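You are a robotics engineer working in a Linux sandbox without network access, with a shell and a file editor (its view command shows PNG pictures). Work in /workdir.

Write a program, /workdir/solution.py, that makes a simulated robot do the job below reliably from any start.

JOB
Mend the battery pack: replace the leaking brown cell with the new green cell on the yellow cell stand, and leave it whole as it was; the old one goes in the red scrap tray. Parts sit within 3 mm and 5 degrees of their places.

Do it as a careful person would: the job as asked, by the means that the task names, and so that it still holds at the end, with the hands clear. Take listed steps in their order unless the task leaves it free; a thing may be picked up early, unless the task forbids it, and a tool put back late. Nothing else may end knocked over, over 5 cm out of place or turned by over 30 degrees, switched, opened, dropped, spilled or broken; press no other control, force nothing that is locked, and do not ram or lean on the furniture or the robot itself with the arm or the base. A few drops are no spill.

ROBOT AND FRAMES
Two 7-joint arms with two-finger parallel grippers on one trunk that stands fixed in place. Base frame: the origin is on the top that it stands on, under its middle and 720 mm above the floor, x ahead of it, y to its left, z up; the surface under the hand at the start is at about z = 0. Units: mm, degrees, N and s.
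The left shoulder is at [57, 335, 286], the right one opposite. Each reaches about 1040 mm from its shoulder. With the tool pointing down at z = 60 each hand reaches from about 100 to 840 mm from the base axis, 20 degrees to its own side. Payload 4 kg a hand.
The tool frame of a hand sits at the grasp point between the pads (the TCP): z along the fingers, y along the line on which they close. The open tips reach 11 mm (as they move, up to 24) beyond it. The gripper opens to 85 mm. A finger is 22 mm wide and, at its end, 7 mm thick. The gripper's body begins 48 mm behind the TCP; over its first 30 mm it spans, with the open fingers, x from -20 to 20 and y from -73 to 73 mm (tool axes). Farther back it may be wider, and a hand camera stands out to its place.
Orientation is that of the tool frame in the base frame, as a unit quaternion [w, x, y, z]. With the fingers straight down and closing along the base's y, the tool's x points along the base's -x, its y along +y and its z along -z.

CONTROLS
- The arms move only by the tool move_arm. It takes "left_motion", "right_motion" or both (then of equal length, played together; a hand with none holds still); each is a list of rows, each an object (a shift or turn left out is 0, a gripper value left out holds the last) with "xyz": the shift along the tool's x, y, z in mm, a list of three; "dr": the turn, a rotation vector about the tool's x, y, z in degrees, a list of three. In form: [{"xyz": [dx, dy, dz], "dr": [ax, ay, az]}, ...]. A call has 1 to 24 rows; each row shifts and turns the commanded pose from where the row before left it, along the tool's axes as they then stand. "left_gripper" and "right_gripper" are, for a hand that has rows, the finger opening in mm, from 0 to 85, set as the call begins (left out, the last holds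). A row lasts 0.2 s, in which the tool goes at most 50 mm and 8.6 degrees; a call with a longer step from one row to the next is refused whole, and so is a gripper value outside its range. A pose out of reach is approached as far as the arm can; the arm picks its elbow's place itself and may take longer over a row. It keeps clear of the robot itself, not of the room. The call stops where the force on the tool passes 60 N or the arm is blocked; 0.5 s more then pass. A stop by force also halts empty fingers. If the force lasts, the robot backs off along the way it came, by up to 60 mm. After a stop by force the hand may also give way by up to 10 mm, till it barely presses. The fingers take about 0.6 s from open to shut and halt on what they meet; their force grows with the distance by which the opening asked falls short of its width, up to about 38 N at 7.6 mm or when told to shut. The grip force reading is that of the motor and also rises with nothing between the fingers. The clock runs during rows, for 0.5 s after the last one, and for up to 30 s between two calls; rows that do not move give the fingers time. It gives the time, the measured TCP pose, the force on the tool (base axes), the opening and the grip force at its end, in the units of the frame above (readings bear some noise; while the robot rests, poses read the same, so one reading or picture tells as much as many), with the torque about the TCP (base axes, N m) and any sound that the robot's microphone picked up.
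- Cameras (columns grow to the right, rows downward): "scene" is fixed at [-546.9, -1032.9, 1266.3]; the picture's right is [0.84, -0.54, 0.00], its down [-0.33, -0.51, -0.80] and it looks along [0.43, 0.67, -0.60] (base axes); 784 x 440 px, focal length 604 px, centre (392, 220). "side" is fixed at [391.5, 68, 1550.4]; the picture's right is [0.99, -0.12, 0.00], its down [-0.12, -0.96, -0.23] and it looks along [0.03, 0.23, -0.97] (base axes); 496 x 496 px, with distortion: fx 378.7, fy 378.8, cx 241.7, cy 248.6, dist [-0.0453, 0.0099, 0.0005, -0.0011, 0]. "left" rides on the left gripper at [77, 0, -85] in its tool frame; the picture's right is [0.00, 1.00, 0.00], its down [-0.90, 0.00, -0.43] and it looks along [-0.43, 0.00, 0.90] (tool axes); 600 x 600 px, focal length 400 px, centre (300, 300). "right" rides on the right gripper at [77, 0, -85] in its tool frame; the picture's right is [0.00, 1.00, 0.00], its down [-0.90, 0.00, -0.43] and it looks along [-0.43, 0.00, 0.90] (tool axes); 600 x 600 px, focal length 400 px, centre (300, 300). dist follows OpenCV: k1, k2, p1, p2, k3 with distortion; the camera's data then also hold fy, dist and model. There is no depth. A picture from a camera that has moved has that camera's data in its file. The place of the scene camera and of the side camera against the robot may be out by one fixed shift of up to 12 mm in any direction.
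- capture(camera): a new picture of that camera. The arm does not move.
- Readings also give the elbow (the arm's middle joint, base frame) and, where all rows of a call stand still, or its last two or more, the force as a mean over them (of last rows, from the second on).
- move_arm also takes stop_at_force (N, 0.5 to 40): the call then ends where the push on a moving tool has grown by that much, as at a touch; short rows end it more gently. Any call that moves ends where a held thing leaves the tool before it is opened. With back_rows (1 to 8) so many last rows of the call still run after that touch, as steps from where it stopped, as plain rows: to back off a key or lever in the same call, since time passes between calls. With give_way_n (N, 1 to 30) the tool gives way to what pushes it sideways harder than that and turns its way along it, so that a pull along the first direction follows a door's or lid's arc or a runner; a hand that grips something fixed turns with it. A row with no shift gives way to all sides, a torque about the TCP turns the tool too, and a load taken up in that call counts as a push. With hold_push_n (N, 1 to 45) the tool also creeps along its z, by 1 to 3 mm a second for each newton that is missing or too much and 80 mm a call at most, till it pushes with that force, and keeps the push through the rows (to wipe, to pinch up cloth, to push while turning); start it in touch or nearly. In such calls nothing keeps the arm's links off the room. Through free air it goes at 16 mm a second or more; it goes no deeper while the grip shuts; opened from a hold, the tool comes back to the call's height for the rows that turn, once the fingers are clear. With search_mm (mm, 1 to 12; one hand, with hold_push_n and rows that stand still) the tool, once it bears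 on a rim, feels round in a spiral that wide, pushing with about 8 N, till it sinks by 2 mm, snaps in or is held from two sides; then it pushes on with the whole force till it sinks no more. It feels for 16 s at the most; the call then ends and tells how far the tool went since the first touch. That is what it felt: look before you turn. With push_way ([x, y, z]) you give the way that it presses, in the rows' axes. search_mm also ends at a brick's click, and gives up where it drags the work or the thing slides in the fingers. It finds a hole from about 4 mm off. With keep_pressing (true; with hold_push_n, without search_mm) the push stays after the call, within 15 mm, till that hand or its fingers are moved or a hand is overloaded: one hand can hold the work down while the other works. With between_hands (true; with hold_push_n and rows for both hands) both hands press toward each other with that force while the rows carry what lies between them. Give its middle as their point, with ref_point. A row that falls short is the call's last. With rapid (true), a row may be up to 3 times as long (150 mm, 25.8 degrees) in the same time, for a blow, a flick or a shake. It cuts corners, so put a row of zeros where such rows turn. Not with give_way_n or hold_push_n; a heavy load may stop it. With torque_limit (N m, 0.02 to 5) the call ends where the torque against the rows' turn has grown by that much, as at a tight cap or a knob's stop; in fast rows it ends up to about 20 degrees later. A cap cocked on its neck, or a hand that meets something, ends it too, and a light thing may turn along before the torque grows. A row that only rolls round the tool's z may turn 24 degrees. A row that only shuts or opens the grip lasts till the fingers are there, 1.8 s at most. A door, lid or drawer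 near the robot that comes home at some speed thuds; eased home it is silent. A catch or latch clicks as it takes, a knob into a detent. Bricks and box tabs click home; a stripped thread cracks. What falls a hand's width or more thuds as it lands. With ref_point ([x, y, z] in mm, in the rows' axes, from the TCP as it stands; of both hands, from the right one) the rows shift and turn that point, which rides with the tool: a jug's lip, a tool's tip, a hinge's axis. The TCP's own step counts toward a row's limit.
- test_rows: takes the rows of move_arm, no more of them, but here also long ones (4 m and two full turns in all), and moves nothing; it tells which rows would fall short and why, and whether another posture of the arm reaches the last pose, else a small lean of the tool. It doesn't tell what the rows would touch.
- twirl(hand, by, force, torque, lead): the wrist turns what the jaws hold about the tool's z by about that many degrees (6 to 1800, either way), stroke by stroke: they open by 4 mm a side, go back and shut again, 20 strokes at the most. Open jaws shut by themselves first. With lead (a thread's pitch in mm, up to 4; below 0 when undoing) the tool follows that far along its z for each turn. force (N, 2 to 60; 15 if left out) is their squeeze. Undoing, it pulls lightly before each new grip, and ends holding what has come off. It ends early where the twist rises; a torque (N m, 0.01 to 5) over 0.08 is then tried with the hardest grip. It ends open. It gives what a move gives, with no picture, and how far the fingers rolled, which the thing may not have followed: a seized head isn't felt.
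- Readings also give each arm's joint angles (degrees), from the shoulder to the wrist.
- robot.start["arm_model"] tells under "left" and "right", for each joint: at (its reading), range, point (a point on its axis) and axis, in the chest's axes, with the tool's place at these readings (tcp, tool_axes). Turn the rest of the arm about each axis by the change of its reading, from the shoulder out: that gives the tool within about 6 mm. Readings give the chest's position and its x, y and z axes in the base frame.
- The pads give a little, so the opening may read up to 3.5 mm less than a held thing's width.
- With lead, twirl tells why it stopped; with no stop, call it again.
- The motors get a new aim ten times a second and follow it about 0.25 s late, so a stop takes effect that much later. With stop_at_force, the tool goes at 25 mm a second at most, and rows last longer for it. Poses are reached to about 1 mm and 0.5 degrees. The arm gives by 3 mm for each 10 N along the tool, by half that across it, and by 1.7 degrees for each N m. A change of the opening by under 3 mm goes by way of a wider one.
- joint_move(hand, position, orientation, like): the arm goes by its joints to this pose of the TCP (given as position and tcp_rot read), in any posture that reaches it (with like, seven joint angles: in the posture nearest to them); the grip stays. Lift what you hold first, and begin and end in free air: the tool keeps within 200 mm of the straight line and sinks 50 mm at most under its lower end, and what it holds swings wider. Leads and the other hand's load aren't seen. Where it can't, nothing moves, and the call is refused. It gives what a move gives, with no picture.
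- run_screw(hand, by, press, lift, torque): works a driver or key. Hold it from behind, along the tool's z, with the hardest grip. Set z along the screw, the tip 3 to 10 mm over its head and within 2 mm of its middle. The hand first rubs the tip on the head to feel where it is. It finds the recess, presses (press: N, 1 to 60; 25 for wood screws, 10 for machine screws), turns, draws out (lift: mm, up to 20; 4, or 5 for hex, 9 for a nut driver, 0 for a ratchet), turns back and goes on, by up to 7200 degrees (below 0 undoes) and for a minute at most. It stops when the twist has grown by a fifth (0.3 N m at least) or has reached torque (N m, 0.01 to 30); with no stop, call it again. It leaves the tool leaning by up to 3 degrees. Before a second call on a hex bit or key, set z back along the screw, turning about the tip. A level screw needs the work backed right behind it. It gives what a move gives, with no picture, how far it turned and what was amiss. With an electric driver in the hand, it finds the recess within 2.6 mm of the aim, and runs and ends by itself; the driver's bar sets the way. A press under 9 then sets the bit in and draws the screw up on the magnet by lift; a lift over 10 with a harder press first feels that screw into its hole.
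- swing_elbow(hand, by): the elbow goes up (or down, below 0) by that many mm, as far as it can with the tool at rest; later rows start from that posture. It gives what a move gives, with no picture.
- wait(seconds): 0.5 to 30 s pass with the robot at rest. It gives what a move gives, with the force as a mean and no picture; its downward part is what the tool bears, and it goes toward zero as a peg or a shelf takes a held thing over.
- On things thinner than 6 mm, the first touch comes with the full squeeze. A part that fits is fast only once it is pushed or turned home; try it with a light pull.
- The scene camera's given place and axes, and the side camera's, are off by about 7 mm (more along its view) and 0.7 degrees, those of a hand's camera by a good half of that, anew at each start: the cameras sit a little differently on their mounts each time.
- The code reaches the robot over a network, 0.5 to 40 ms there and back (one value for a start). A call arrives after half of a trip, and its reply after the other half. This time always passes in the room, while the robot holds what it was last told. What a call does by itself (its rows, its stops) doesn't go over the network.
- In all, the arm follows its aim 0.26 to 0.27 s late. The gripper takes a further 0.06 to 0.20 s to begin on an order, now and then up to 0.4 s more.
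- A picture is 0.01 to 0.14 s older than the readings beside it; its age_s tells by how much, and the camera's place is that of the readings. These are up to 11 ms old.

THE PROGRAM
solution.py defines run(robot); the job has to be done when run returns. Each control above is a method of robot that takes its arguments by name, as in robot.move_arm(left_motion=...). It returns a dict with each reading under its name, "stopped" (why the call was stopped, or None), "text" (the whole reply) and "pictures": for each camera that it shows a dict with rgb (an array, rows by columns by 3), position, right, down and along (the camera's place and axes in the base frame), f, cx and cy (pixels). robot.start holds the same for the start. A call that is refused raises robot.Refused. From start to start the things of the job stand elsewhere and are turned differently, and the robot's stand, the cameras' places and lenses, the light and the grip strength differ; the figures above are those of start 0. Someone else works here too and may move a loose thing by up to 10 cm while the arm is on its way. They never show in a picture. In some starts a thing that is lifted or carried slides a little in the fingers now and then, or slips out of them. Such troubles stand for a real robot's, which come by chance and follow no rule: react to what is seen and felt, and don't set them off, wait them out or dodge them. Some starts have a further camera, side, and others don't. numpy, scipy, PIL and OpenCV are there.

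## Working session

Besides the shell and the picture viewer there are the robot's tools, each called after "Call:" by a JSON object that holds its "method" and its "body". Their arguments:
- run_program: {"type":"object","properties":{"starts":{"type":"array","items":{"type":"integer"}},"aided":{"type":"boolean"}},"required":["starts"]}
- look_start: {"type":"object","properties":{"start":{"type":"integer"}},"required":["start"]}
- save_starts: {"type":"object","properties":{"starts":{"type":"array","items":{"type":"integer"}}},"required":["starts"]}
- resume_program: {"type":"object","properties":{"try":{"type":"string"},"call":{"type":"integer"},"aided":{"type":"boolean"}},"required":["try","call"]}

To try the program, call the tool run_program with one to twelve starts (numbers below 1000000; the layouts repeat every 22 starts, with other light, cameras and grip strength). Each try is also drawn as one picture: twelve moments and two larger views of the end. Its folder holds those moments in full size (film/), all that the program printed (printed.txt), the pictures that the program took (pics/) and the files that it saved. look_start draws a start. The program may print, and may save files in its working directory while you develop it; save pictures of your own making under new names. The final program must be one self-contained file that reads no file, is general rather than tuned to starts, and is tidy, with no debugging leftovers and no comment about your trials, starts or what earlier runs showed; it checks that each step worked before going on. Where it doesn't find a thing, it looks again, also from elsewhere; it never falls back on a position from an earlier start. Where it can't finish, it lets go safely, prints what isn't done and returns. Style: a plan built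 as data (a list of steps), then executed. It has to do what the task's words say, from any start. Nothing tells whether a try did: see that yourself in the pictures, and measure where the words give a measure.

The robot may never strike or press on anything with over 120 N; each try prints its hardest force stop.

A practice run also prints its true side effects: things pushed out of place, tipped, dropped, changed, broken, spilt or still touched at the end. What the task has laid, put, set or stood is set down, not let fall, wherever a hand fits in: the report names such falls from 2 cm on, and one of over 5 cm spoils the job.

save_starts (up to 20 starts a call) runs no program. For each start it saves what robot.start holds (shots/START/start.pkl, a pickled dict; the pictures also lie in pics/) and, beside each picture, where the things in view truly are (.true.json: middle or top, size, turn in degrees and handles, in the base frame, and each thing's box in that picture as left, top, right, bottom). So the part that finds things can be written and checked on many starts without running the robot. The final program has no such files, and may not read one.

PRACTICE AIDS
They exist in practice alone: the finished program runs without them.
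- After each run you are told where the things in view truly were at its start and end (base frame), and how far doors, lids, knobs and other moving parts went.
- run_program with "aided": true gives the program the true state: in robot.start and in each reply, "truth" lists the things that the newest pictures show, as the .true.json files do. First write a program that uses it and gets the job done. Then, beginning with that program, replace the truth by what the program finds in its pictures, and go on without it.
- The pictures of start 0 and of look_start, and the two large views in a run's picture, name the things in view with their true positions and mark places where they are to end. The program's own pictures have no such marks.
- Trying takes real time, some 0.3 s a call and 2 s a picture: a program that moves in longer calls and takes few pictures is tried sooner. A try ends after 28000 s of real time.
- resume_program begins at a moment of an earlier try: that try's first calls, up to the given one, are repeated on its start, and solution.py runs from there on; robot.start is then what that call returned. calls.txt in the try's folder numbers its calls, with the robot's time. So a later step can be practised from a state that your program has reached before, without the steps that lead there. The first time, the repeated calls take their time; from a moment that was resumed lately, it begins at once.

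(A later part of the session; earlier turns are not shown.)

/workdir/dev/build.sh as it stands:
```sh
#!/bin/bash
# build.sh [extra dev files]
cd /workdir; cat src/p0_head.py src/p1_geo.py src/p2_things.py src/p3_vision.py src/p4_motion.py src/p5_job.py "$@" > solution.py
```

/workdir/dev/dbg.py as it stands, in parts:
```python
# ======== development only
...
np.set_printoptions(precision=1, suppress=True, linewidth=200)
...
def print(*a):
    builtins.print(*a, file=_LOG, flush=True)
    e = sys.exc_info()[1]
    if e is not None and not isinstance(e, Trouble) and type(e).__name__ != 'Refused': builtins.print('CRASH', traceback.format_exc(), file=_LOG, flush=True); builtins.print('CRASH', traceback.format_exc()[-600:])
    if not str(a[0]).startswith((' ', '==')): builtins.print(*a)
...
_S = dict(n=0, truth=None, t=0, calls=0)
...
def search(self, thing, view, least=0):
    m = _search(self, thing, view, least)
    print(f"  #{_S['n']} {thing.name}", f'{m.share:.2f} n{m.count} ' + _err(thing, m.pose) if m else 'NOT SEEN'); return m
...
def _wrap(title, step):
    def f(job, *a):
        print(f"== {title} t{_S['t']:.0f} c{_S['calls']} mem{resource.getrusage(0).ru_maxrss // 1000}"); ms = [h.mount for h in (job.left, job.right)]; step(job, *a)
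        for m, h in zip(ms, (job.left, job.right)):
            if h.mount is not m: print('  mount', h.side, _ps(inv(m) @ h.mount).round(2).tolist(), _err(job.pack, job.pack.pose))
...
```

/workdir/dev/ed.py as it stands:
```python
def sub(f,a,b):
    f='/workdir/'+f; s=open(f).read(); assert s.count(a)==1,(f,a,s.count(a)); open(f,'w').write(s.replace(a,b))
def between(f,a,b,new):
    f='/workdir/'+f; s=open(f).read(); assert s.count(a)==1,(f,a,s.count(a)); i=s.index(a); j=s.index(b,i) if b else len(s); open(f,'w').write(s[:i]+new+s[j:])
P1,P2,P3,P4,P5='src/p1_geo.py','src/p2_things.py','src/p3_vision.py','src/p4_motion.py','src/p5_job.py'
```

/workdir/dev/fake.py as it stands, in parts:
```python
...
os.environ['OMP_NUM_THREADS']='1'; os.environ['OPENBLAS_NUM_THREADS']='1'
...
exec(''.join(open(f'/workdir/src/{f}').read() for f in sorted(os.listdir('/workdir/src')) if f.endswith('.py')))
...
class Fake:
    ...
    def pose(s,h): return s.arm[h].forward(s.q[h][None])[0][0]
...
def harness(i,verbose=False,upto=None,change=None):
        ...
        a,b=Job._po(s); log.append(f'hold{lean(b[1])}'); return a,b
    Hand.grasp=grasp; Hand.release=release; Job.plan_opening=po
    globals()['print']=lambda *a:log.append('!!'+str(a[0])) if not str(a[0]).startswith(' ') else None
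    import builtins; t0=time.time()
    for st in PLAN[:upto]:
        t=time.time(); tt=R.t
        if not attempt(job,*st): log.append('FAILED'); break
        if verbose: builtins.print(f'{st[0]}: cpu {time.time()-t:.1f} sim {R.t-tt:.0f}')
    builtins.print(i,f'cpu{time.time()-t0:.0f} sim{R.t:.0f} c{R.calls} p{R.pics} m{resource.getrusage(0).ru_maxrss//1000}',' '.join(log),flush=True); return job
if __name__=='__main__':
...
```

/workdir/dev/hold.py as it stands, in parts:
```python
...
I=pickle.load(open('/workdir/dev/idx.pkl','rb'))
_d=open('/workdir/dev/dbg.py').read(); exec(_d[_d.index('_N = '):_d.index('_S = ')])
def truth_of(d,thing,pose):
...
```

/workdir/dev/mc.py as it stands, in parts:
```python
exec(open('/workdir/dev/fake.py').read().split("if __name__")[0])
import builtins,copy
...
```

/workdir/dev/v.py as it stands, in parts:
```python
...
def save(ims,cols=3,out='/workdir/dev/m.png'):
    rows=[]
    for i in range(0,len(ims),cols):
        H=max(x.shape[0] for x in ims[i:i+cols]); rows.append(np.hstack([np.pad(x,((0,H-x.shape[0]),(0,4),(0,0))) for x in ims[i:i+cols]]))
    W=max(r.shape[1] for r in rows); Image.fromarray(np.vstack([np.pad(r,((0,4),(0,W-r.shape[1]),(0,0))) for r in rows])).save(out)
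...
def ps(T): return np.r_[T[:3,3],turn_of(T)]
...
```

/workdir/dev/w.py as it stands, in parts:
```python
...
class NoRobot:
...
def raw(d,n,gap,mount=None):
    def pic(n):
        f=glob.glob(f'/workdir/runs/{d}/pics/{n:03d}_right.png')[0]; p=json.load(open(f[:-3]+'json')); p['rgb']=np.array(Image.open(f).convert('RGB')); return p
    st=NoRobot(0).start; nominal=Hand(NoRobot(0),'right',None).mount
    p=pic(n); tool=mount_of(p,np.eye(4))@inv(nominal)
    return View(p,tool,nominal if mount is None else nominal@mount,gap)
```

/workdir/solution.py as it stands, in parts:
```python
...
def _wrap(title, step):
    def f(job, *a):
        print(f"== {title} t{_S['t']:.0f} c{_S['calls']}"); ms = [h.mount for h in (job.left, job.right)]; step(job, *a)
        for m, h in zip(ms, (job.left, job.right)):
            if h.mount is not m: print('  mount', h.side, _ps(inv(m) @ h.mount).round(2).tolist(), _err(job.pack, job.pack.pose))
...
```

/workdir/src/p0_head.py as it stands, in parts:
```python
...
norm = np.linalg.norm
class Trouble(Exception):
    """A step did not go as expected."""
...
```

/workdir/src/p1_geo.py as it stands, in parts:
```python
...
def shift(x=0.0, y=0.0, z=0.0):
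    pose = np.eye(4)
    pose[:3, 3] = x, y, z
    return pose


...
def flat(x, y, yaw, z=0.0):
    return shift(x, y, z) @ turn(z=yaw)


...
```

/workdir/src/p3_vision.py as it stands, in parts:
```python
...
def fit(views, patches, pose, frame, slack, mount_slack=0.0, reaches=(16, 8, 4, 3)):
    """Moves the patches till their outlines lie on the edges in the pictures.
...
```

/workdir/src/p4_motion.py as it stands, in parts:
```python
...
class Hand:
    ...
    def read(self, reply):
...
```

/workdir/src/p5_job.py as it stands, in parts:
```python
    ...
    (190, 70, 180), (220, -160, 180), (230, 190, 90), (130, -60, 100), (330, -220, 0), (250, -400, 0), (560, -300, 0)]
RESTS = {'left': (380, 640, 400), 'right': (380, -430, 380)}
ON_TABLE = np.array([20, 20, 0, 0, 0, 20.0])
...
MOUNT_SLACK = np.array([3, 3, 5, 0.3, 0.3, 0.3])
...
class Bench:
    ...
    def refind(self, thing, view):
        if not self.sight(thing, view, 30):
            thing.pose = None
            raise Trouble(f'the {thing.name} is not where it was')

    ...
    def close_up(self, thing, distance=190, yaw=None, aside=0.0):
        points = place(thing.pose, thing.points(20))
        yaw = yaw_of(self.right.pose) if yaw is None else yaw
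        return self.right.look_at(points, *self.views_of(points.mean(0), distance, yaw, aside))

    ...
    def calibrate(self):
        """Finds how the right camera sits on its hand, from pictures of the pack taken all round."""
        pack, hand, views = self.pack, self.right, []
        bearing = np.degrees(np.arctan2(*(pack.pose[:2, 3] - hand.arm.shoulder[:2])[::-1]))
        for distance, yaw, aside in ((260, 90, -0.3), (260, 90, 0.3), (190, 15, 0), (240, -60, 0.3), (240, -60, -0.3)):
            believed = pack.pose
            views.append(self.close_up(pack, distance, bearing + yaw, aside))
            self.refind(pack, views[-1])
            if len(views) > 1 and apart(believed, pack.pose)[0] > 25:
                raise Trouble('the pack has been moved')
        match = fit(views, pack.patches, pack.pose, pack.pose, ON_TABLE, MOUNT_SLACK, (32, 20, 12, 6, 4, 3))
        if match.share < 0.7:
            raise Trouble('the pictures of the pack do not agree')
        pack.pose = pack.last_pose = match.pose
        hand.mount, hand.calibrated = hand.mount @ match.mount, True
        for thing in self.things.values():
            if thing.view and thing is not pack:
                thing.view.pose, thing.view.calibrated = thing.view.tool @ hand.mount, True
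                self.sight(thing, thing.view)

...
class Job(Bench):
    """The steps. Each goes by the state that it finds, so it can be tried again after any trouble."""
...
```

```bash
cd /workdir; grep -n "BATCH\|functools" src/*.py; python - <<'E'
s=open('dev/dbg.py').read()
if 'maxrss' not in s:
    s=s.replace("import pickle, builtins, sys, traceback","import pickle, builtins, sys, traceback, resource")
    s=s.replace("""print(f"== {title} t{_S['t']:.0f} c{_S['calls']}")""","""print(f"== {title} t{_S['t']:.0f} c{_S['calls']} mem{resource.getrusage(0).ru_maxrss // 1000}")""")
    open('dev/dbg.py','w').write(s)
s=open('dev/fake.py').read()
if 'maxrss' not in s:
    s=s.replace("import pickle,json,glob,sys,time","import pickle,json,glob,sys,time,resource").replace("p{R.pics}'","p{R.pics} m{resource.getrusage(0).ru_maxrss//1000}'")
    open('dev/fake.py','w').write(s)
E
(python dev/fake.py 12 4 5 | cut -c1-200 & python dev/fake.py 2 6 16 | cut -c1-200; wait)
```

```text
src/p0_head.py:9:import functools
src/p4_motion.py:9:BATCH = 200         # postures checked at once, to bound the memory
src/p4_motion.py:19:    return functools.reduce(np.minimum, (solid(points) for solid in solids))
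src/p4_motion.py:192:        if len(q) > BATCH:
2 cpu29 sim335 c168 p41 m224 hold44 l^cover:12 v40,125l12t0h102 r^board:0 v215,250l0t0h114 r^old:13 v36,-198l49t62h109 r^new:45 v390,-125l45t0h45 r^new:0 v175,109l0t0h119 r^board:0 v159,125l0t0h102 r^
6 cpu24 sim342 c163 p37 m251 hold56 l^cover:24 v315,-250l24t0h99 r^board:12 v215,300l12t0h114 r^old:25 v132,34l37t62h104 r^new:13 v117,194l13t0h102 r^board:12 v95,202l12t0h132 r^cover:12 v95,202l12t0h
16 cpu23 sim294 c149 p37 m251 hold32 l^cover:24 v340,-175l24t0h95 r^board:0 v190,25l0t0h114 r^old:13 v36,-198l49t62h113 r^new:0 v95,158l0t0h102 r^board:0 v118,160l0t0h102 r^cover:0 v118,160l0t0h132 r^
12 cpu31 sim392 c201 p45 m226 hold44 l^cover:12 v340,-225l12t0h97 r^board:0 v390,-325l0t0h146 r^old:13 v36,-198l49t62h107 r^new:35 v231,-328l35t90h45 r^new:55 v265,-150l35t0h104 r^new:0 v152,105l0t0h1
4 cpu26 sim355 c159 p37 m247 hold56 l^cover:36 v340,-175l36t0h96 r^board:12 v65,125l12t0h114 r^old:25 v108,-23l37t62h127 r^new:13 v121,211l13t0h102 r^board:12 v99,217l12t0h102 r^cover:12 v99,217l12t0h
5 cpu22 sim282 c145 p37 m254 hold44 l^cover:0 v365,-150l0t0h104 r^board:0 v215,75l0t0h114 r^old:25 v36,-198l37t62h107 r^new:25 v122,38l25t0h102 r^board:0 v121,61l0t0h102 r^cover:12 v121,61l12t0h102 r^
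```

```bash
cd /workdir && dev/build.sh && python -c "import ast;ast.parse(open('solution.py').read())" && grep -c . solution.py && grep -n "development\|pickle\|open(" solution.py; awk 'length>120' solution.py | wc -l
```

```text
1712
16
```

Call:
{"method": "run_program", "body": {"starts": [2245,2246,2247,2248,2249,2250,2251,2252,2253,2254,2255,2256]}}

```text
start 2245: the program ran to its end; ended at 348 s after 193 calls; force stops 0; side effects: none; picture: runs/043_start2245/film.png
truly, at the start (base frame, mm): battery pack case middle [126.0, 15.0, 39.0], turned -111.0 degrees; green cell middle [242.0, -5.0, 33.0], turned 158.0 degrees; pack cover middle [132.0, 31.0, 61.0], turned -111.0 degrees; red scrap tray top [60.0, -170.0, 3.0], turned -90.0 degrees; leaflet middle [396.0, 69.0, 133.0], turned -88.0 degrees; yellow cell stand middle [180.0, -125.0, 10.0], turned -90.0 degrees
truly, at the end (base frame, mm): battery pack case middle [126.0, 16.0, 39.0], turned -111.0 degrees; green cell middle [124.0, 12.0, 37.0], turned 48.0 degrees; pack cover middle [133.0, 33.0, 61.0], turned -112.0 degrees; leaking brown cell middle [51.0, -183.0, 12.0], turned -39.0 degrees; red scrap tray top [60.0, -170.0, 3.0], turned -90.0 degrees; alcohol bottle cap middle [280.0, -660.0, 117.0], turned 90.0 degrees; parts washing cup middle [320.0, -560.0, 25.0], turned 90.0 degrees; cleaning alcohol bottle middle [280.0, -660.0, 58.0], turned 90.0 degrees; dusting brush middle [148.0, -515.0, 4.0], turned 10.0 degrees; blackened fuse middle [150.0, -400.0, 3.0], turned 100.0 degrees
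truly, parts that move: spares drawer slides from 0 (shut) to 280 (open) mm: 0 at the start, 0 to 0 on the way, 0 at the end; tool drawer slides from 0 (shut) to 280 (open) mm: 0 at the start, 0 to 0 on the way, 0 at the end
The pack is mended.

start 2246: the program ran to its end; ended at 419 s after 223 calls; force stops 0; side effects: none; picture: runs/043_start2246/film.png
truly, at the start (base frame, mm): battery pack case middle [171.0, 113.0, 39.0], turned -45.0 degrees; green cell middle [285.0, -137.0, 9.0], turned -153.0 degrees; pack cover middle [159.0, 125.0, 61.0], turned -45.0 degrees; red scrap tray top [60.0, -170.0, 3.0], turned -90.0 degrees; leaflet middle [401.0, 191.0, 133.0], turned -95.0 degrees; yellow cell stand middle [233.0, -94.0, 10.0], turned -61.0 degrees
truly, at the end (base frame, mm): battery pack case middle [171.0, 113.0, 39.0], turned -45.0 degrees; green cell middle [126.0, 158.0, 37.0], turned -45.0 degrees; green cell middle [142.0, 142.0, 37.0], turned -45.0 degrees; green cell middle [159.0, 126.0, 37.0], turned -45.0 degrees; green cell middle [175.0, 109.0, 37.0], turned 37.0 degrees; blue contact board middle [159.0, 126.0, 76.0], turned -45.0 degrees; pack cover middle [159.0, 126.0, 61.0], turned -45.0 degrees; leaking brown cell middle [49.0, -183.0, 12.0], turned -36.0 degrees; red scrap tray top [59.0, -170.0, 3.0], turned -90.0 degrees; alcohol bottle cap middle [280.0, -660.0, 117.0], turned 90.0 degrees; parts washing cup middle [320.0, -560.0, 25.0], turned 90.0 degrees; cleaning alcohol bottle middle [280.0, -660.0, 58.0], turned 90.0 degrees; dusting brush middle [148.0, -515.0, 4.0], turned 10.0 degrees; blackened fuse middle [150.0, -400.0, 3.0], turned 100.0 degrees
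truly, parts that move: spares drawer slides from 0 (shut) to 280 (open) mm: 0 at the start, 0 to 0 on the way, 0 at the end
calibrate the hand camera: the pictures of the pack do not agree
The pack is mended.

start 2247: the program ran to its end; ended at 331 s after 189 calls; force stops 0; side effects: none; picture: runs/043_start2247/film.png
truly, at the start (base frame, mm): battery pack case middle [175.0, 170.0, 39.0], turned -88.0 degrees; green cell middle [209.0, -7.0, 33.0], turned -6.0 degrees; pack cover middle [174.0, 187.0, 61.0], turned -88.0 degrees; red scrap tray top [60.0, -170.0, 3.0], turned -90.0 degrees; leaflet middle [401.0, 99.0, 133.0], turned -90.0 degrees; soldering station switch middle [764.0, 669.0, 47.0], slid to 0.0 (shut 0.0, open 8.0); soldering station plug middle [774.0, 500.0, 20.0], turned 90.0 degrees; soldering station cord middle [818.0, 515.0, 38.0]; soldering heat dial middle [808.0, 667.0, 48.0], turned to 0.0 degrees (shut 0.0, open 120.0); soldering station middle [788.0, 635.0, 12.0], turned 180.0 degrees; yellow cell stand middle [180.0, -125.0, 10.0], turned -90.0 degrees
truly, at the end (base frame, mm): battery pack case middle [174.0, 168.0, 39.0], turned -88.0 degrees; green cell middle [174.0, 162.0, 37.0], turned 97.0 degrees; pack cover middle [173.0, 185.0, 61.0], turned -88.0 degrees; leaking brown cell middle [51.0, -185.0, 12.0], turned -39.0 degrees; red scrap tray top [60.0, -170.0, 3.0], turned -90.0 degrees; alcohol bottle cap middle [280.0, -660.0, 117.0], turned 90.0 degrees; parts washing cup middle [320.0, -560.0, 25.0], turned 90.0 degrees; cleaning alcohol bottle middle [280.0, -660.0, 58.0], turned 90.0 degrees; dusting brush middle [148.0, -515.0, 4.0], turned 10.0 degrees; blackened fuse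 middle [150.0, -400.0, 3.0], turned 100.0 degrees
truly, parts that move: soldering station switch slides from 0 (shut) to 8 (open) mm: 0 at the start, 0 to 0 on the way, 0 at the end; soldering heat dial turns from 0 (shut) to 120 (open) degrees: 0 at the start, 0 to 0 on the way, 0 at the end; spares drawer slides from 0 (shut) to 280 (open) mm: 0 at the start, 0 to 0 on the way, 0 at the end; tool drawer slides from 0 (shut) to 280 (open) mm: 0 at the start, 0 to 0 on the way, 0 at the end
The pack is mended.

start 2248: the program ran to its end; ended at 403 s after 197 calls; force stops 0; side effects: none; picture: runs/043_start2248/film.png
truly, at the start (base frame, mm): battery pack case middle [116.0, 212.0, 39.0], turned -15.0 degrees; green cell middle [124.0, -107.0, 33.0], turned -178.0 degrees; pack cover middle [99.0, 217.0, 61.0], turned -15.0 degrees; red scrap tray top [129.0, 7.0, 3.0], turned 95.0 degrees; leaflet middle [383.0, 181.0, 133.0], turned -84.0 degrees; yellow cell stand middle [180.0, -125.0, 10.0], turned -90.0 degrees; red scrap tray middle [129.0, 7.0, 12.0], turned 95.0 degrees; soldering station plug middle [774.0, 500.0, 20.0], turned 90.0 degrees; soldering station switch middle [764.0, 669.0, 47.0], slid to 0.0 (shut 0.0, open 8.0); soldering station cord middle [818.0, 516.0, 38.0]; soldering station middle [788.0, 635.0, 12.0], turned -180.0 degrees; soldering heat dial middle [808.0, 667.0, 48.0], turned to 0.0 degrees (shut 0.0, open 120.0)
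truly, at the end (base frame, mm): battery pack case middle [116.0, 211.0, 39.0], turned -16.0 degrees; green cell middle [121.0, 210.0, 37.0], turned 87.0 degrees; pack cover middle [99.0, 216.0, 61.0], turned -16.0 degrees; leaking brown cell middle [131.0, -3.0, 12.0], turned -13.0 degrees; red scrap tray top [129.0, 7.0, 3.0], turned 95.0 degrees; alcohol bottle cap middle [280.0, -660.0, 117.0], turned 90.0 degrees; parts washing cup middle [320.0, -560.0, 25.0], turned 90.0 degrees; cleaning alcohol bottle middle [280.0, -660.0, 58.0], turned 90.0 degrees; dusting brush middle [148.0, -515.0, 4.0], turned 10.0 degrees; blackened fuse middle [150.0, -400.0, 3.0], turned 100.0 degrees
truly, parts that move: soldering station switch slides from 0 (shut) to 8 (open) mm: 0 at the start, 0 to 0 on the way, 0 at the end; soldering heat dial turns from 0 (shut) to 120 (open) degrees: 0 at the start, 0 to 0 on the way, 0 at the end; spares drawer slides from 0 (shut) to 280 (open) mm: 0 at the start, 0 to 0 on the way, 0 at the end
The pack is mended.

start 2249: the program ran to its end; ended at 354 s after 199 calls; force stops 0; side effects: none; picture: runs/043_start2249/film.png
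truly, at the start (base frame, mm): battery pack case middle [121.0, 44.0, 39.0], turned -88.0 degrees; green cell middle [153.0, -203.0, 33.0], turned -57.0 degrees; pack cover middle [121.0, 61.0, 61.0], turned -88.0 degrees; red scrap tray top [60.0, -170.0, 3.0], turned -90.0 degrees; leaflet middle [393.0, 188.0, 133.0], turned -78.0 degrees; parts washing cup middle [320.0, -560.0, 25.0], turned 90.0 degrees; yellow cell stand middle [180.0, -125.0, 10.0], turned -90.0 degrees
truly, at the end (base frame, mm): battery pack case middle [119.0, 43.0, 39.0], turned -89.0 degrees; green cell middle [119.0, 37.0, 37.0], turned 25.0 degrees; pack cover middle [119.0, 60.0, 61.0], turned -89.0 degrees; leaking brown cell middle [53.0, -188.0, 12.0], turned 140.0 degrees; red scrap tray top [60.0, -170.0, 3.0], turned -90.0 degrees; alcohol bottle cap middle [280.0, -660.0, 117.0], turned 90.0 degrees; parts washing cup middle [320.0, -560.0, 25.0], turned 90.0 degrees; cleaning alcohol bottle middle [280.0, -660.0, 58.0], turned 90.0 degrees; dusting brush middle [148.0, -515.0, 4.0], turned 10.0 degrees
truly, parts that move: spares drawer slides from 0 (shut) to 280 (open) mm: 0 at the start, 0 to 0 on the way, 0 at the end; tool drawer slides from 0 (shut) to 280 (open) mm: 0 at the start, 0 to 0 on the way, 0 at the end
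The pack is mended.

start 2250: the program ran to its end; ended at 398 s after 198 calls; force stops 0; side effects: none; picture: runs/043_start2250/film.png
truly, at the start (base frame, mm): battery pack case middle [111.0, 196.0, 39.0], turned -20.0 degrees; green cell middle [120.0, -105.0, 33.0], turned -9.0 degrees; pack cover middle [95.0, 202.0, 61.0], turned -20.0 degrees; red scrap tray top [168.0, 29.0, 3.0], turned 172.0 degrees; leaflet middle [408.0, 66.0, 133.0], turned -91.0 degrees; red scrap tray middle [168.0, 29.0, 12.0], turned 172.0 degrees; yellow cell stand middle [180.0, -125.0, 10.0], turned -90.0 degrees; soldering station switch middle [764.0, 669.0, 47.0], slid to 0.0 (shut 0.0, open 8.0); soldering station plug middle [774.0, 500.0, 20.0], turned 90.0 degrees; soldering heat dial middle [808.0, 667.0, 48.0], turned to 0.0 degrees (shut 0.0, open 120.0); soldering station middle [788.0, 635.0, 12.0], turned 180.0 degrees; soldering station cord middle [818.0, 515.0, 38.0]
truly, at the end (base frame, mm): battery pack case middle [110.0, 198.0, 39.0], turned -20.0 degrees; green cell middle [115.0, 196.0, 37.0], turned -41.0 degrees; pack cover middle [94.0, 204.0, 61.0], turned -20.0 degrees; leaking brown cell middle [149.0, 28.0, 12.0], turned -98.0 degrees; red scrap tray top [168.0, 29.0, 3.0], turned 172.0 degrees; parts washing cup middle [320.0, -560.0, 25.0], turned 90.0 degrees; dusting brush middle [148.0, -515.0, 4.0], turned 10.0 degrees; blackened fuse middle [150.0, -400.0, 3.0], turned 100.0 degrees
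truly, parts that move: soldering station switch slides from 0 (shut) to 8 (open) mm: 0 at the start, 0 to 0 on the way, 0 at the end; soldering heat dial turns from 0 (shut) to 120 (open) degrees: 0 at the start, 0 to 0 on the way, 0 at the end; spares drawer slides from 0 (shut) to 280 (open) mm: 0 at the start, 0 to 0 on the way, 0 at the end
The pack is mended.

start 2251: the program ran to its end; ended at 345 s after 189 calls; force stops 0; side effects: none; picture: runs/043_start2251/film.png
truly, at the start (base frame, mm): battery pack case middle [188.0, 126.0, 39.0], turned -97.0 degrees; green cell middle [202.0, -196.0, 33.0], turned -131.0 degrees; pack cover middle [190.0, 143.0, 61.0], turned -97.0 degrees; red scrap tray top [60.0, -170.0, 3.0], turned -90.0 degrees; leaflet middle [363.0, 210.0, 133.0], turned -86.0 degrees; yellow cell stand middle [180.0, -125.0, 10.0], turned -90.0 degrees; soldering station plug middle [774.0, 500.0, 20.0], turned 90.0 degrees; soldering station cord middle [818.0, 515.0, 38.0]
truly, at the end (base frame, mm): battery pack case middle [187.0, 127.0, 39.0], turned -97.0 degrees; green cell middle [186.0, 122.0, 37.0], turned -152.0 degrees; pack cover middle [189.0, 145.0, 61.0], turned -97.0 degrees; leaking brown cell middle [50.0, -184.0, 12.0], turned -38.0 degrees; red scrap tray top [59.0, -170.0, 3.0], turned -90.0 degrees; alcohol bottle cap middle [280.0, -660.0, 117.0], turned 90.0 degrees; parts washing cup middle [320.0, -560.0, 25.0], turned 90.0 degrees; cleaning alcohol bottle middle [280.0, -660.0, 58.0], turned 90.0 degrees; dusting brush middle [148.0, -515.0, 4.0], turned 10.0 degrees; blackened fuse middle [150.0, -400.0, 3.0], turned 100.0 degrees
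truly, parts that move: spares drawer slides from 0 (shut) to 280 (open) mm: 0 at the start, 0 to 0 on the way, 0 at the end; tool drawer slides from 0 (shut) to 280 (open) mm: 0 at the start, 0 to 0 on the way, 0 at the end
The pack is mended.

start 2252: the program ran to its end; ended at 376 s after 193 calls; force stops 0; side effects: none; picture: runs/043_start2252/film.png
truly, at the start (base frame, mm): battery pack case middle [144.0, 59.0, 39.0], turned -45.0 degrees; green cell middle [101.0, 212.0, 33.0], turned -91.0 degrees; pack cover middle [132.0, 72.0, 61.0], turned -45.0 degrees; red scrap tray top [60.0, -170.0, 3.0], turned -90.0 degrees; leaflet middle [406.0, 78.0, 133.0], turned -108.0 degrees; yellow cell stand middle [180.0, -125.0, 10.0], turned -90.0 degrees; soldering station switch middle [764.0, 669.0, 47.0], slid to 0.0 (shut 0.0, open 8.0); soldering station plug middle [774.0, 500.0, 20.0], turned 90.0 degrees; soldering station cord middle [818.0, 515.0, 38.0]; soldering station middle [788.0, 635.0, 12.0], turned 180.0 degrees; soldering heat dial middle [808.0, 667.0, 48.0], turned to 0.0 degrees (shut 0.0, open 120.0)
truly, at the end (base frame, mm): battery pack case middle [146.0, 61.0, 39.0], turned -45.0 degrees; green cell middle [150.0, 57.0, 37.0], turned -66.0 degrees; pack cover middle [134.0, 73.0, 61.0], turned -45.0 degrees; leaking brown cell middle [56.0, -191.0, 12.0], turned -40.0 degrees; red scrap tray top [60.0, -170.0, 3.0], turned -90.0 degrees; alcohol bottle cap middle [280.0, -660.0, 117.0], turned 90.0 degrees; parts washing cup middle [320.0, -560.0, 25.0], turned 90.0 degrees; cleaning alcohol bottle middle [280.0, -660.0, 58.0], turned 90.0 degrees; dusting brush middle [148.0, -515.0, 4.0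], turned 10.0 degrees; blackened fuse middle [150.0, -400.0, 3.0], turned 100.0 degrees
truly, parts that move: soldering station switch slides from 0 (shut) to 8 (open) mm: 0 at the start, 0 to 0 on the way, 0 at the end; soldering heat dial turns from 0 (shut) to 120 (open) degrees: 0 at the start, 0 to 0 on the way, 0 at the end; spares drawer slides from 0 (shut) to 280 (open) mm: 0 at the start, 0 to 0 on the way, 0 at the end; tool drawer slides from 0 (shut) to 280 (open) mm: 0 at the start, 0 to 0 on the way, 0 at the end
The pack is mended.

start 2253: the program ran to its end; ended at 366 s after 191 calls; force stops 0; side effects: none; picture: runs/043_start2253/film.png
truly, at the start (base frame, mm): battery pack case middle [166.0, 158.0, 39.0], turned -40.0 degrees; green cell middle [217.0, -28.0, 33.0], turned -65.0 degrees; pack cover middle [152.0, 170.0, 61.0], turned -40.0 degrees; red scrap tray top [60.0, -170.0, 3.0], turned -90.0 degrees; leaflet middle [383.0, 78.0, 133.0], turned -87.0 degrees; yellow cell stand middle [180.0, -125.0, 10.0], turned -90.0 degrees; soldering station switch middle [764.0, 669.0, 47.0], slid to 0.0 (shut 0.0, open 8.0)
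truly, at the end (base frame, mm): battery pack case middle [166.0, 158.0, 39.0], turned -40.0 degrees; pack cover middle [152.0, 169.0, 61.0], turned -40.0 degrees; leaking brown cell middle [49.0, -182.0, 12.0], turned 143.0 degrees; red scrap tray top [59.0, -171.0, 3.0], turned -90.0 degrees; alcohol bottle cap middle [280.0, -660.0, 117.0], turned 90.0 degrees; parts washing cup middle [320.0, -560.0, 25.0], turned 90.0 degrees; cleaning alcohol bottle middle [280.0, -660.0, 58.0], turned 90.0 degrees; dusting brush middle [148.0, -515.0, 4.0], turned 10.0 degrees
truly, parts that move: soldering station switch slides from 0 (shut) to 8 (open) mm: 0 at the start, 0 to 0 on the way, 0 at the end; spares drawer slides from 0 (shut) to 280 (open) mm: 0 at the start, 0 to 0 on the way, 0 at the end; tool drawer slides from 0 (shut) to 280 (open) mm: 0 at the start, 0 to 0 on the way, 0 at the end
The pack is mended.

start 2254: the program ran to its end; ended at 423 s after 225 calls; force stops 0; side effects: none; picture: runs/043_start2254/film.png
truly, at the start (base frame, mm): battery pack case middle [115.0, 178.0, 39.0], turned -128.0 degrees; green cell middle [193.0, 14.0, 33.0], turned 151.0 degrees; pack cover middle [126.0, 192.0, 61.0], turned -128.0 degrees; red scrap tray top [60.0, -170.0, 3.0], turned -90.0 degrees; leaflet middle [359.0, 84.0, 133.0], turned -94.0 degrees; soldering station switch middle [764.0, 669.0, 47.0], slid to 0.0 (shut 0.0, open 8.0); yellow cell stand middle [180.0, -125.0, 10.0], turned -90.0 degrees
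truly, at the end (base frame, mm): battery pack case middle [115.0, 180.0, 39.0], turned -127.0 degrees; green cell middle [112.0, 176.0, 37.0], turned -151.0 degrees; pack cover middle [126.0, 194.0, 61.0], turned -127.0 degrees; leaking brown cell middle [50.0, -184.0, 12.0], turned 143.0 degrees; red scrap tray top [59.0, -170.0, 3.0], turned -90.0 degrees; alcohol bottle cap middle [280.0, -660.0, 117.0], turned 90.0 degrees; parts washing cup middle [320.0, -560.0, 25.0], turned 90.0 degrees; cleaning alcohol bottle middle [280.0, -660.0, 58.0], turned 90.0 degrees; dusting brush middle [148.0, -515.0, 4.0], turned 10.0 degrees; blackened fuse middle [150.0, -400.0, 3.0], turned 100.0 degrees
truly, parts that move: soldering station switch slides from 0 (shut) to 8 (open) mm: 0 at the start, 0 to 0 on the way, 0 at the end; spares drawer slides from 0 (shut) to 280 (open) mm: 0 at the start, 0 to 0 on the way, 0 at the end; tool drawer slides from 0 (shut) to 280 (open) mm: 0 at the start, 0 to 0 on the way, 0 at the end
take the cover off: the right arm finds no clear way
The pack is mended.

start 2255: the program ran to its end; ended at 330 s after 186 calls; force stops 0; side effects: none; picture: runs/043_start2255/film.png
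truly, at the start (base frame, mm): battery pack case middle [198.0, 41.0, 39.0], turned -99.0 degrees; green cell middle [100.0, 148.0, 33.0], turned 27.0 degrees; pack cover middle [201.0, 58.0, 61.0], turned -99.0 degrees; red scrap tray top [60.0, -170.0, 3.0], turned -90.0 degrees; leaflet middle [391.0, 116.0, 133.0], turned -80.0 degrees; soldering station plug middle [774.0, 500.0, 20.0], turned 90.0 degrees; yellow cell stand middle [180.0, -125.0, 10.0], turned -90.0 degrees; soldering station cord middle [818.0, 516.0, 38.0]; soldering station switch middle [764.0, 669.0, 47.0], slid to 0.0 (shut 0.0, open 8.0); soldering station middle [788.0, 635.0, 12.0], turned -180.0 degrees
truly, at the end (base frame, mm): battery pack case middle [197.0, 41.0, 39.0], turned -99.0 degrees; pack cover middle [200.0, 58.0, 61.0], turned -98.0 degrees; leaking brown cell middle [54.0, -191.0, 12.0], turned -40.0 degrees; red scrap tray top [60.0, -170.0, 3.0], turned -90.0 degrees; alcohol bottle cap middle [280.0, -660.0, 117.0], turned 90.0 degrees; parts washing cup middle [320.0, -560.0, 25.0], turned 90.0 degrees; cleaning alcohol bottle middle [280.0, -660.0, 58.0], turned 90.0 degrees; dusting brush middle [148.0, -515.0, 4.0], turned 10.0 degrees; blackened fuse middle [150.0, -400.0, 3.0], turned 100.0 degrees
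truly, parts that move: soldering station switch slides from 0 (shut) to 8 (open) mm: 0 at the start, 0 to 0 on the way, 0 at the end; spares drawer slides from 0 (shut) to 280 (open) mm: 0 at the start, 0 to 0 on the way, 0 at the end; tool drawer slides from 0 (shut) to 280 (open) mm: 0 at the start, 0 to 0 on the way, 0 at the end
The pack is mended.

start 2256: the program ran to its end; ended at 448 s after 249 calls; force stops 0; side effects: none; picture: runs/043_start2256/film.png
truly, at the start (base frame, mm): battery pack case middle [150.0, 110.0, 39.0], turned -73.0 degrees; green cell middle [103.0, -68.0, 9.0], turned -108.0 degrees; pack cover middle [145.0, 127.0, 61.0], turned -73.0 degrees; red scrap tray top [60.0, -170.0, 3.0], turned -90.0 degrees; leaflet middle [325.0, 128.0, 133.0], turned -90.0 degrees; yellow cell stand middle [157.0, -112.0, 10.0], turned -111.0 degrees
truly, at the end (base frame, mm): battery pack case middle [150.0, 110.0, 39.0], turned -74.0 degrees; green cell middle [152.0, 104.0, 37.0], turned -73.0 degrees; pack cover middle [145.0, 126.0, 61.0], turned -74.0 degrees; leaking brown cell middle [56.0, -190.0, 12.0], turned -41.0 degrees; red scrap tray top [60.0, -170.0, 3.0], turned -90.0 degrees; alcohol bottle cap middle [280.0, -660.0, 117.0], turned 90.0 degrees; parts washing cup middle [320.0, -560.0, 25.0], turned 90.0 degrees; cleaning alcohol bottle middle [280.0, -660.0, 58.0], turned 90.0 degrees; dusting brush middle [148.0, -515.0, 4.0], turned 10.0 degrees; blackened fuse middle [150.0, -400.0, 3.0], turned 100.0 degrees
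truly, parts that move: spares drawer slides from 0 (shut) to 280 (open) mm: 0 at the start, 0 to 0 on the way, 0 at the end; tool drawer slides from 0 (shut) to 280 (open) mm: 0 at the start, 0 to 0 on the way, 0 at the end
The pack is mended.
```

```bash
cd /workdir && cp solution.py dev/old/solution_043.py; cp -r src dev/old/src9; ls runs/043_start2246/pics | head -40; sed -n 1,45p runs/043_start2246/calls.txt | tr '\n' ';'
```

```text
000_left.json
000_left.png
000_right.json
000_right.png
000_scene.json
000_scene.png
000_side.json
000_side.png
012_right.json
012_right.png
015_right.json
015_right.png
018_right.json
018_right.png
021_right.json
021_right.png
024_right.json
024_right.png
027_right.json
027_right.png
029_right.json
029_right.png
033_right.json
033_right.png
038_right.json
038_right.png
040_right.json
040_right.png
044_right.json
044_right.png
047_right.json
047_right.png
049_right.json
049_right.png
052_right.json
052_right.png
055_right.json
055_right.png
071_left.json
071_left.png
1 1.3 s move_arm;2 2.0 s move_arm;3 2.8 s move_arm;4 4.3 s move_arm;5 6.8 s joint_move;6 9.3 s joint_move;7 11.7 s joint_move;8 14.2 s joint_move;9 16.9 s joint_move;10 16.9 s capture;11 20.3 s joint_move;12 20.3 s capture;13 22.4 s joint_move;14 24.4 s joint_move;15 24.4 s capture;16 26.8 s joint_move;17 26.8 s capture;18 32.1 s joint_move;19 32.2 s capture;20 38.1 s joint_move;21 38.1 s capture;22 40.1 s joint_move;23 40.2 s capture;24 42.6 s move_arm;25 44.6 s joint_move;26 44.6 s capture;27 50.1 s joint_move;28 55.3 s joint_move;29 55.3 s capture;30 57.9 s joint_move;31 58.0 s capture;32 61.1 s joint_move;33 63.9 s joint_move;34 63.9 s capture;35 68.9 s joint_move;36 69.0 s capture;37 71.2 s joint_move;38 71.2 s capture;39 76.0 s joint_move;40 76.0 s capture;41 78.5 s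 joint_move;42 79.8 s joint_move;43 79.8 s capture;44 82.9 s move_arm;45 84.5 s move_arm;
```

```bash
cd /workdir && cat > dev/t.py <<'E'
exec(open('/workdir/dev/w.py').read())
d='043_start2246'
vs=[raw(d,n,85) for n in (18,21,24,27,29)]+[raw(d,n,85) for n in (12,)]
j=Job(NoRobot(2)); p=j.pack; P=flat(159,125,-45)
for v in vs:
    v.calibrated=False; p.last_pose=P; m=j.search(p,v); print(m and (round(m.share,2),m.count,ps(m.pose)))
ims=[(v.rgb*1.2).clip(0,255).astype(np.uint8) for v in vs]
im=Image.fromarray(np.vstack([np.hstack(ims[:3]),np.hstack(ims[3:6])])); im.resize((1500,1000)).save('/workdir/dev/m.png')
E
python dev/t.py; ls runs/043_start2246/pics/*right.png | sed 's/.*pics.//' | head -14 | tr '\n' ' '
```

```text
(np.float64(0.97), np.int64(545), array([157.8, 115.1,   0. ,   0. ,   0. , -44.6]))
(np.float64(0.82), np.int64(557), array([156.9, 115.4,   0. ,   0. ,   0. , -44.8]))
(np.float64(0.89), np.int64(652), array([147.9, 121.8,   0. ,   0. ,   0. , -44.8]))
(np.float64(0.9), np.int64(547), array([150.3, 131.7,   0. ,   0. ,   0. , -44.8]))
(np.float64(0.97), np.int64(706), array([151.8, 133.7,   0. ,   0. ,   0. , -44.6]))
(np.float64(0.99), np.int64(332), array([158. , 115.2,   0. ,   0. ,   0. , -44.8]))
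000_right.png 012_right.png 015_right.png 018_right.png 021_right.png 024_right.png 027_right.png 029_right.png 033_right.png 038_right.png 040_right.png 044_right.png 047_right.png 049_right.png 
```

View /workdir/dev/m.png

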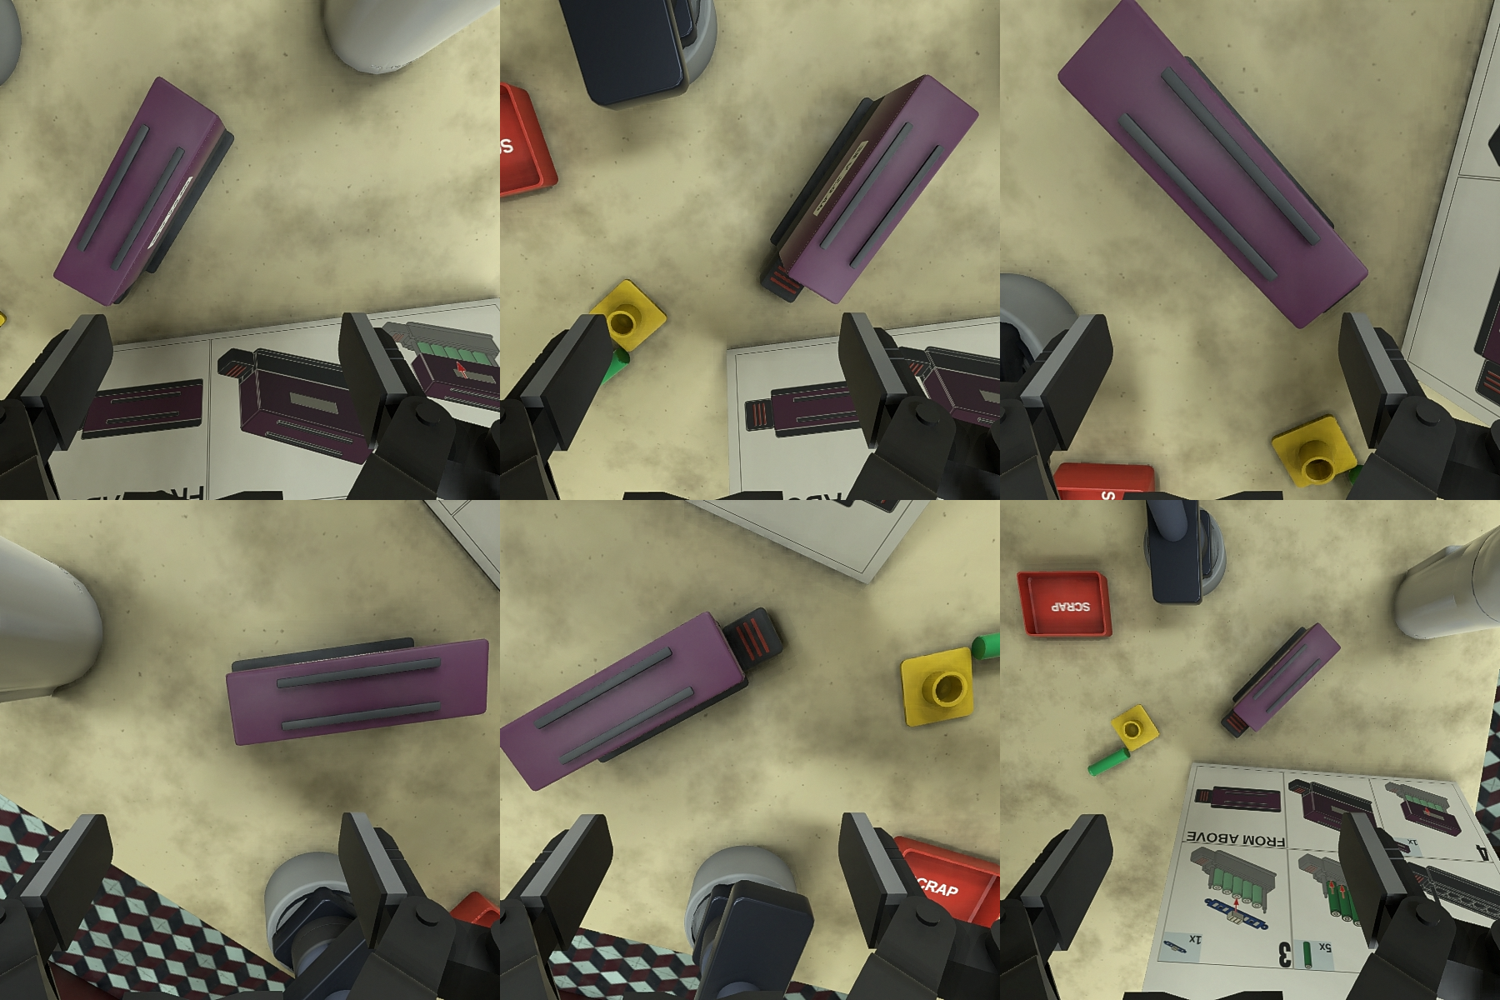

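```bash
cd /workdir && grep -h "mount right" runs/0[34]*/log.txt | sed 's/.*mount right \(\[[^]]*\]\).*/\1/' | sort -u > /tmp/m.txt; cat > dev/t.py <<'E'
exec(open('/workdir/dev/w.py').read())
M=np.array([json.loads(l) for l in open('/tmp/m.txt')]); print(len(M),M.std(0).round(2).tolist(),abs(M).max(0).tolist())
d='043_start2246'
j=Job(NoRobot(2)); p=j.pack; P=flat(159,125,-45)
for extra in (np.eye(4),shift(3,3,5),shift(-3,3,-5),shift(3,-3,5),shift(-3,-3,5),shift(6,6,0),shift(-6,6,0),shift(-6,-6,0),shift(6,-6,0)):
  for mode in ('last','mean','lin'):
    vs=[raw(d,n,85,extra) for n in (18,21,24,27,29)]; seen=[]
    for v in vs:
        v.calibrated=False; p.last_pose=P; seen.append(j.search(p,v).pose)
    start=seen[-1] if mode=='last' else shift(*(np.mean(seen,0)-seen[-1])[:3,3])@seen[-1]
    t=np.zeros(3)
    if mode=='lin':
        A=np.vstack([np.c_[np.eye(2),-v.pose[:2,:2]] for v in vs]); b=np.concatenate([(s-seen[-1])[:2,3] for s in seen])
        x=np.linalg.lstsq(A,b,rcond=None)[0]; start=shift(*x[:2])@seen[-1]; t=np.r_[x[2:],0]
        for v in vs: v.pose=v.pose@shift(*t)
    m=fit(vs,p.patches,start,start,ON_TABLE,MOUNT_SLACK,(32,20,12,6,4,3)); print(mode,round(m.share,2),ps(m.pose),ps(extra@shift(*t)@m.mount),t)
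E
python dev/t.py
```

```text
85 [2.8, 2.57, 4.67, 0.24, 0.22, 0.27] [7.49, 6.74, 14.6, 0.68, 0.66, 0.67]
last 0.41 [154.8 126.    0.    0.    0.  -43.8] [-10.8   9.7  -0.8   2.5   4.1   0.1] [0. 0. 0.]
mean 0.94 [157.4 125.3   0.    0.    0.  -45. ] [ 9.4 -3.5 -4.2 -0.6  0.1  0.3] [0. 0. 0.]
lin 0.94 [157.4 125.3   0.    0.    0.  -45. ] [ 9.4 -3.5 -4.2 -0.6  0.1  0.3] [ 9.6 -2.3  0. ]
last 0.94 [157.4 125.2   0.    0.    0.  -45. ] [ 9.4 -3.5 -4.2 -0.6  0.1  0.3] [0. 0. 0.]
mean 0.94 [157.4 125.2   0.    0.    0.  -45. ] [ 9.4 -3.5 -4.2 -0.6  0.1  0.3] [0. 0. 0.]
lin 0.94 [157.4 125.3   0.    0.    0.  -45. ] [ 9.4 -3.5 -4.2 -0.6  0.1  0.3] [ 6.6 -6.6  0. ]
last 0.41 [154.8 126.1   0.    0.    0.  -43.8] [-11.1   9.2  -0.8   2.3   4.2   0.1] [0. 0. 0.]
mean 0.94 [157.4 125.3   0.    0.    0.  -45. ] [ 9.4 -3.5 -4.2 -0.6  0.1  0.3] [0. 0. 0.]
lin 0.94 [157.4 125.3   0.    0.    0.  -45. ] [ 9.4 -3.5 -4.2 -0.6  0.1  0.3] [12.6 -4.2  0. ]
last 0.94 [157.4 125.3   0.    0.    0.  -45. ] [ 9.4 -3.5 -4.2 -0.6  0.1  0.3] [0. 0. 0.]
mean 0.94 [157.4 125.3   0.    0.    0.  -45. ] [ 9.4 -3.5 -4.2 -0.6  0.1  0.3] [0. 0. 0.]
lin 0.94 [157.4 125.3   0.    0.    0.  -45. ] [ 9.4 -3.5 -4.2 -0.6  0.1  0.3] [ 6.6 -0.6  0. ]
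last 0.47 [154.8 132.7   0.    0.    0.  -43.8] [-3.8 -3.8 -3.8 -0.3  1.4 -0.6] [0. 0. 0.]
mean 0.94 [157.4 125.3   0.    0.    0.  -45. ] [ 9.4 -3.5 -4.2 -0.6  0.1  0.3] [0. 0. 0.]
lin 0.94 [157.4 125.3   0.    0.    0.  -45. ] [ 9.4 -3.5 -4.2 -0.6  0.1  0.3] [11.1  0.6  0. ]
last 0.94 [157.4 125.2   0.    0.    0.  -45. ] [ 9.4 -3.5 -4.2 -0.6  0.1  0.3] [0. 0. 0.]
mean 0.94 [157.4 125.2   0.    0.    0.  -45. ] [ 9.4 -3.5 -4.2 -0.6  0.1  0.3] [0. 0. 0.]
lin 0.94 [157.4 125.2   0.    0.    0.  -45. ] [ 9.4 -3.5 -4.2 -0.6  0.1  0.3] [ 3.6 -8.4  0. ]
last 0.5 [147.1 130.3   0.    0.    0.  -43.3] [-6.7  5.2 -3.9 -0.1  2.1 -1. ] [0. 0. 0.]
mean 0.94 [157.4 125.3   0.    0.    0.  -45. ] [ 9.4 -3.5 -4.2 -0.6  0.1  0.3] [0. 0. 0.]
lin 0.94 [157.4 125.3   0.    0.    0.  -45. ] [ 9.4 -3.5 -4.2 -0.6  0.1  0.3] [15.6 -8.4  0. ]
last 0.44 [149.  143.4   0.    0.    0.  -42.1] [-16.5  -3.6  -3.5  -0.3   1.8  -2.2] [0. 0. 0.]
mean 0.94 [157.4 125.3   0.    0.    0.  -45. ] [ 9.4 -3.5 -4.2 -0.6  0.1  0.3] [0. 0. 0.]
lin 0.94 [157.4 125.3   0.    0.    0.  -45. ] [ 9.4 -3.5 -4.2 -0.6  0.1  0.3] [15.6  3.6  0. ]
last 0.94 [157.4 125.3   0.    0.    0.  -45. ] [ 9.4 -3.5 -4.2 -0.6  0.1  0.3] [0. 0. 0.]
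mean 0.94 [157.4 125.3   0.    0.    0.  -45. ] [ 9.4 -3.5 -4.2 -0.6  0.1  0.3] [0. 0. 0.]
lin 0.94 [157.4 125.3   0.    0.    0.  -45. ] [ 9.4 -3.5 -4.2 -0.6  0.1  0.3] [3.6 3.6 0. ]
```

```bash
cd /workdir && cat > dev/t0.py <<'E'
exec(open('/workdir/dev/ed.py').read())
between(P5,"        pack, hand, views = self.pack, self.right, []\n","        if match.share < 0.7:\n","""        pack, hand, views, seen = self.pack, self.right, [], []
        bearing = np.degrees(np.arctan2(*(pack.pose[:2, 3] - hand.arm.shoulder[:2])[::-1]))
        for distance, yaw, aside in CALIBRATION_VIEWS:
            views.append(self.close_up(pack, distance, bearing + yaw, aside))
            self.refind(pack, views[-1])
            seen.append(pack.pose[:3, 3])
            if norm(seen[-1] - np.mean(seen, 0)) > 30:
                raise Trouble('the pack has been moved')
        mean = shift(*(np.mean(seen, 0) - seen[-1])) @ pack.pose
        match = fit(views, pack.patches, mean, mean, ON_TABLE, MOUNT_SLACK, (32, 20, 12, 6, 4, 3))
""")
sub(P5,"RESTS = {","""CALIBRATION_VIEWS = [   # distance, yaw against the line from the shoulder, offset in the picture
    (260, 90, -0.3), (260, 90, 0.3), (190, 15, 0), (240, -60, 0.3), (240, -60, -0.3)]
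RESTS = {""")
E
grep -q CALIBRATION_VIEWS src/p5_job.py || python dev/t0.py; grep -n "def calibrate" -A22 src/p5_job.py; awk 'length>120 {print FILENAME":"FNR": "$0}' src/*.py
```

```text
352:    def calibrate(self):
353-        """Finds how the right camera sits on its hand, from pictures of the pack taken all round."""
354-        pack, hand, views, seen = self.pack, self.right, [], []
355-        bearing = np.degrees(np.arctan2(*(pack.pose[:2, 3] - hand.arm.shoulder[:2])[::-1]))
356-        for distance, yaw, aside in CALIBRATION_VIEWS:
357-            views.append(self.close_up(pack, distance, bearing + yaw, aside))
358-            self.refind(pack, views[-1])
359-            seen.append(pack.pose[:3, 3])
360-            if norm(seen[-1] - np.mean(seen, 0)) > 30:
361-                raise Trouble('the pack has been moved')
362-        mean = shift(*(np.mean(seen, 0) - seen[-1])) @ pack.pose
363-        match = fit(views, pack.patches, mean, mean, ON_TABLE, MOUNT_SLACK, (32, 20, 12, 6, 4, 3))
364-        if match.share < 0.7:
365-            raise Trouble('the pictures of the pack do not agree')
366-        pack.pose = pack.last_pose = match.pose
367-        hand.mount, hand.calibrated = hand.mount @ match.mount, True
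368-        for thing in self.things.values():
369-            if thing.view and thing is not pack:
370-                thing.view.pose, thing.view.calibrated = thing.view.tool @ hand.mount, True
371-                self.sight(thing, thing.view)
372-
373-    def check_pack(self, hand):
374-        """Sees with this hand that the pack is still in its place, which also calibrates the hand's camera roughly."""
src/p2_things.py:140:     grips = [(0, (x, 0, 15), (0, 1, 0), 42, 14) for x in (-52, 52)] + [(0, (x, 0, 30), (0, 0, 1), 60, 2) for x in (-63, 63)]
src/p2_things.py:149:     rests = turned(UPRIGHT, 10, 180) + turned(shift(z=14) @ turn(x=180), 10, 180) + turned(shift(z=12) @ turn(x=108), 10)
src/p2_things.py:172:               [((-8, -218, 0), (depth, 218, 310)) for depth in (4, 175)], turned(turn(z=-40) @ turn(y=LEAFLET_LEAN), 10, 81)),
src/p3_vision.py:24:     margins['table'] = np.minimum.reduce([0.12 - np.abs(warm - TABLE_TINT[0]), -0.1 - cold, cold + 0.45, light + 0.9]) * 3
src/p3_vision.py:31:         maps['brown'] = cv2.morphologyEx(maps['brown'], change, cv2.getStructuringElement(cv2.MORPH_ELLIPSE, (size, size)))
src/p3_vision.py:38:     camera[:3, :3] = Rotation.from_matrix(np.array([picture[axis] for axis in ('right', 'down', 'along')]).T).as_matrix()
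src/p3_vision.py:64:         self.free &= ~self.paint([place(pose, lattice(np.subtract(low, 1), np.add(high, 1))) for low, high in thing.blocks])
src/p4_motion.py:11: SCATTERS = [(50, 30), (60, 90), (120, 50), (100, 150), (220, 80), (350, 100), (150, 120), (300, 200), (80, 40), (400, 150)]
src/p4_motion.py:71:         poses[:, :3, :3] = Rotation.from_rotvec(chance.normal(0, spread / 600, (count, 3))).as_matrix() @ poses[:, :3, :3]
src/p5_job.py:70:     """Poses, in the frame of the tool that holds the thing, in which the other tool can take it by its top; with costs."""
src/p5_job.py:117:         line = [shift(*(by + 5 * way) * share) @ tools[max((room < 3).argmax() - 1, 0)] for share in np.linspace(0, 1, 4)]
src/p5_job.py:212:         return self.surroundings(self.ignored) + [ANY_THING] * bool(lost) + [ANY_LEAFLET] * (self.things['leaflet'] in lost)
src/p5_job.py:454:         for rest, lean, extra in [(UPRIGHT, 0, 0), (thing.laid(near), 45, 80)][:1 + (thing.is_cell or not stands(near))]:
src/p5_job.py:458:             room = np.minimum(around[cells[..., 0], cells[..., 1]], nearest(self.obstacles() + self.fixtures, points)).min(1)
src/p5_job.py:470:                 ease = np.maximum(ease, self.right.ease(descents(poses[cheapest] @ inv(rest) @ tool, HOVER), opening(thing.width)))
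src/p5_job.py:826:         if holder and not (holder is hand and hand.sure_hold and stands(hand.pose @ hand.hold) and best_side() is not None):
```

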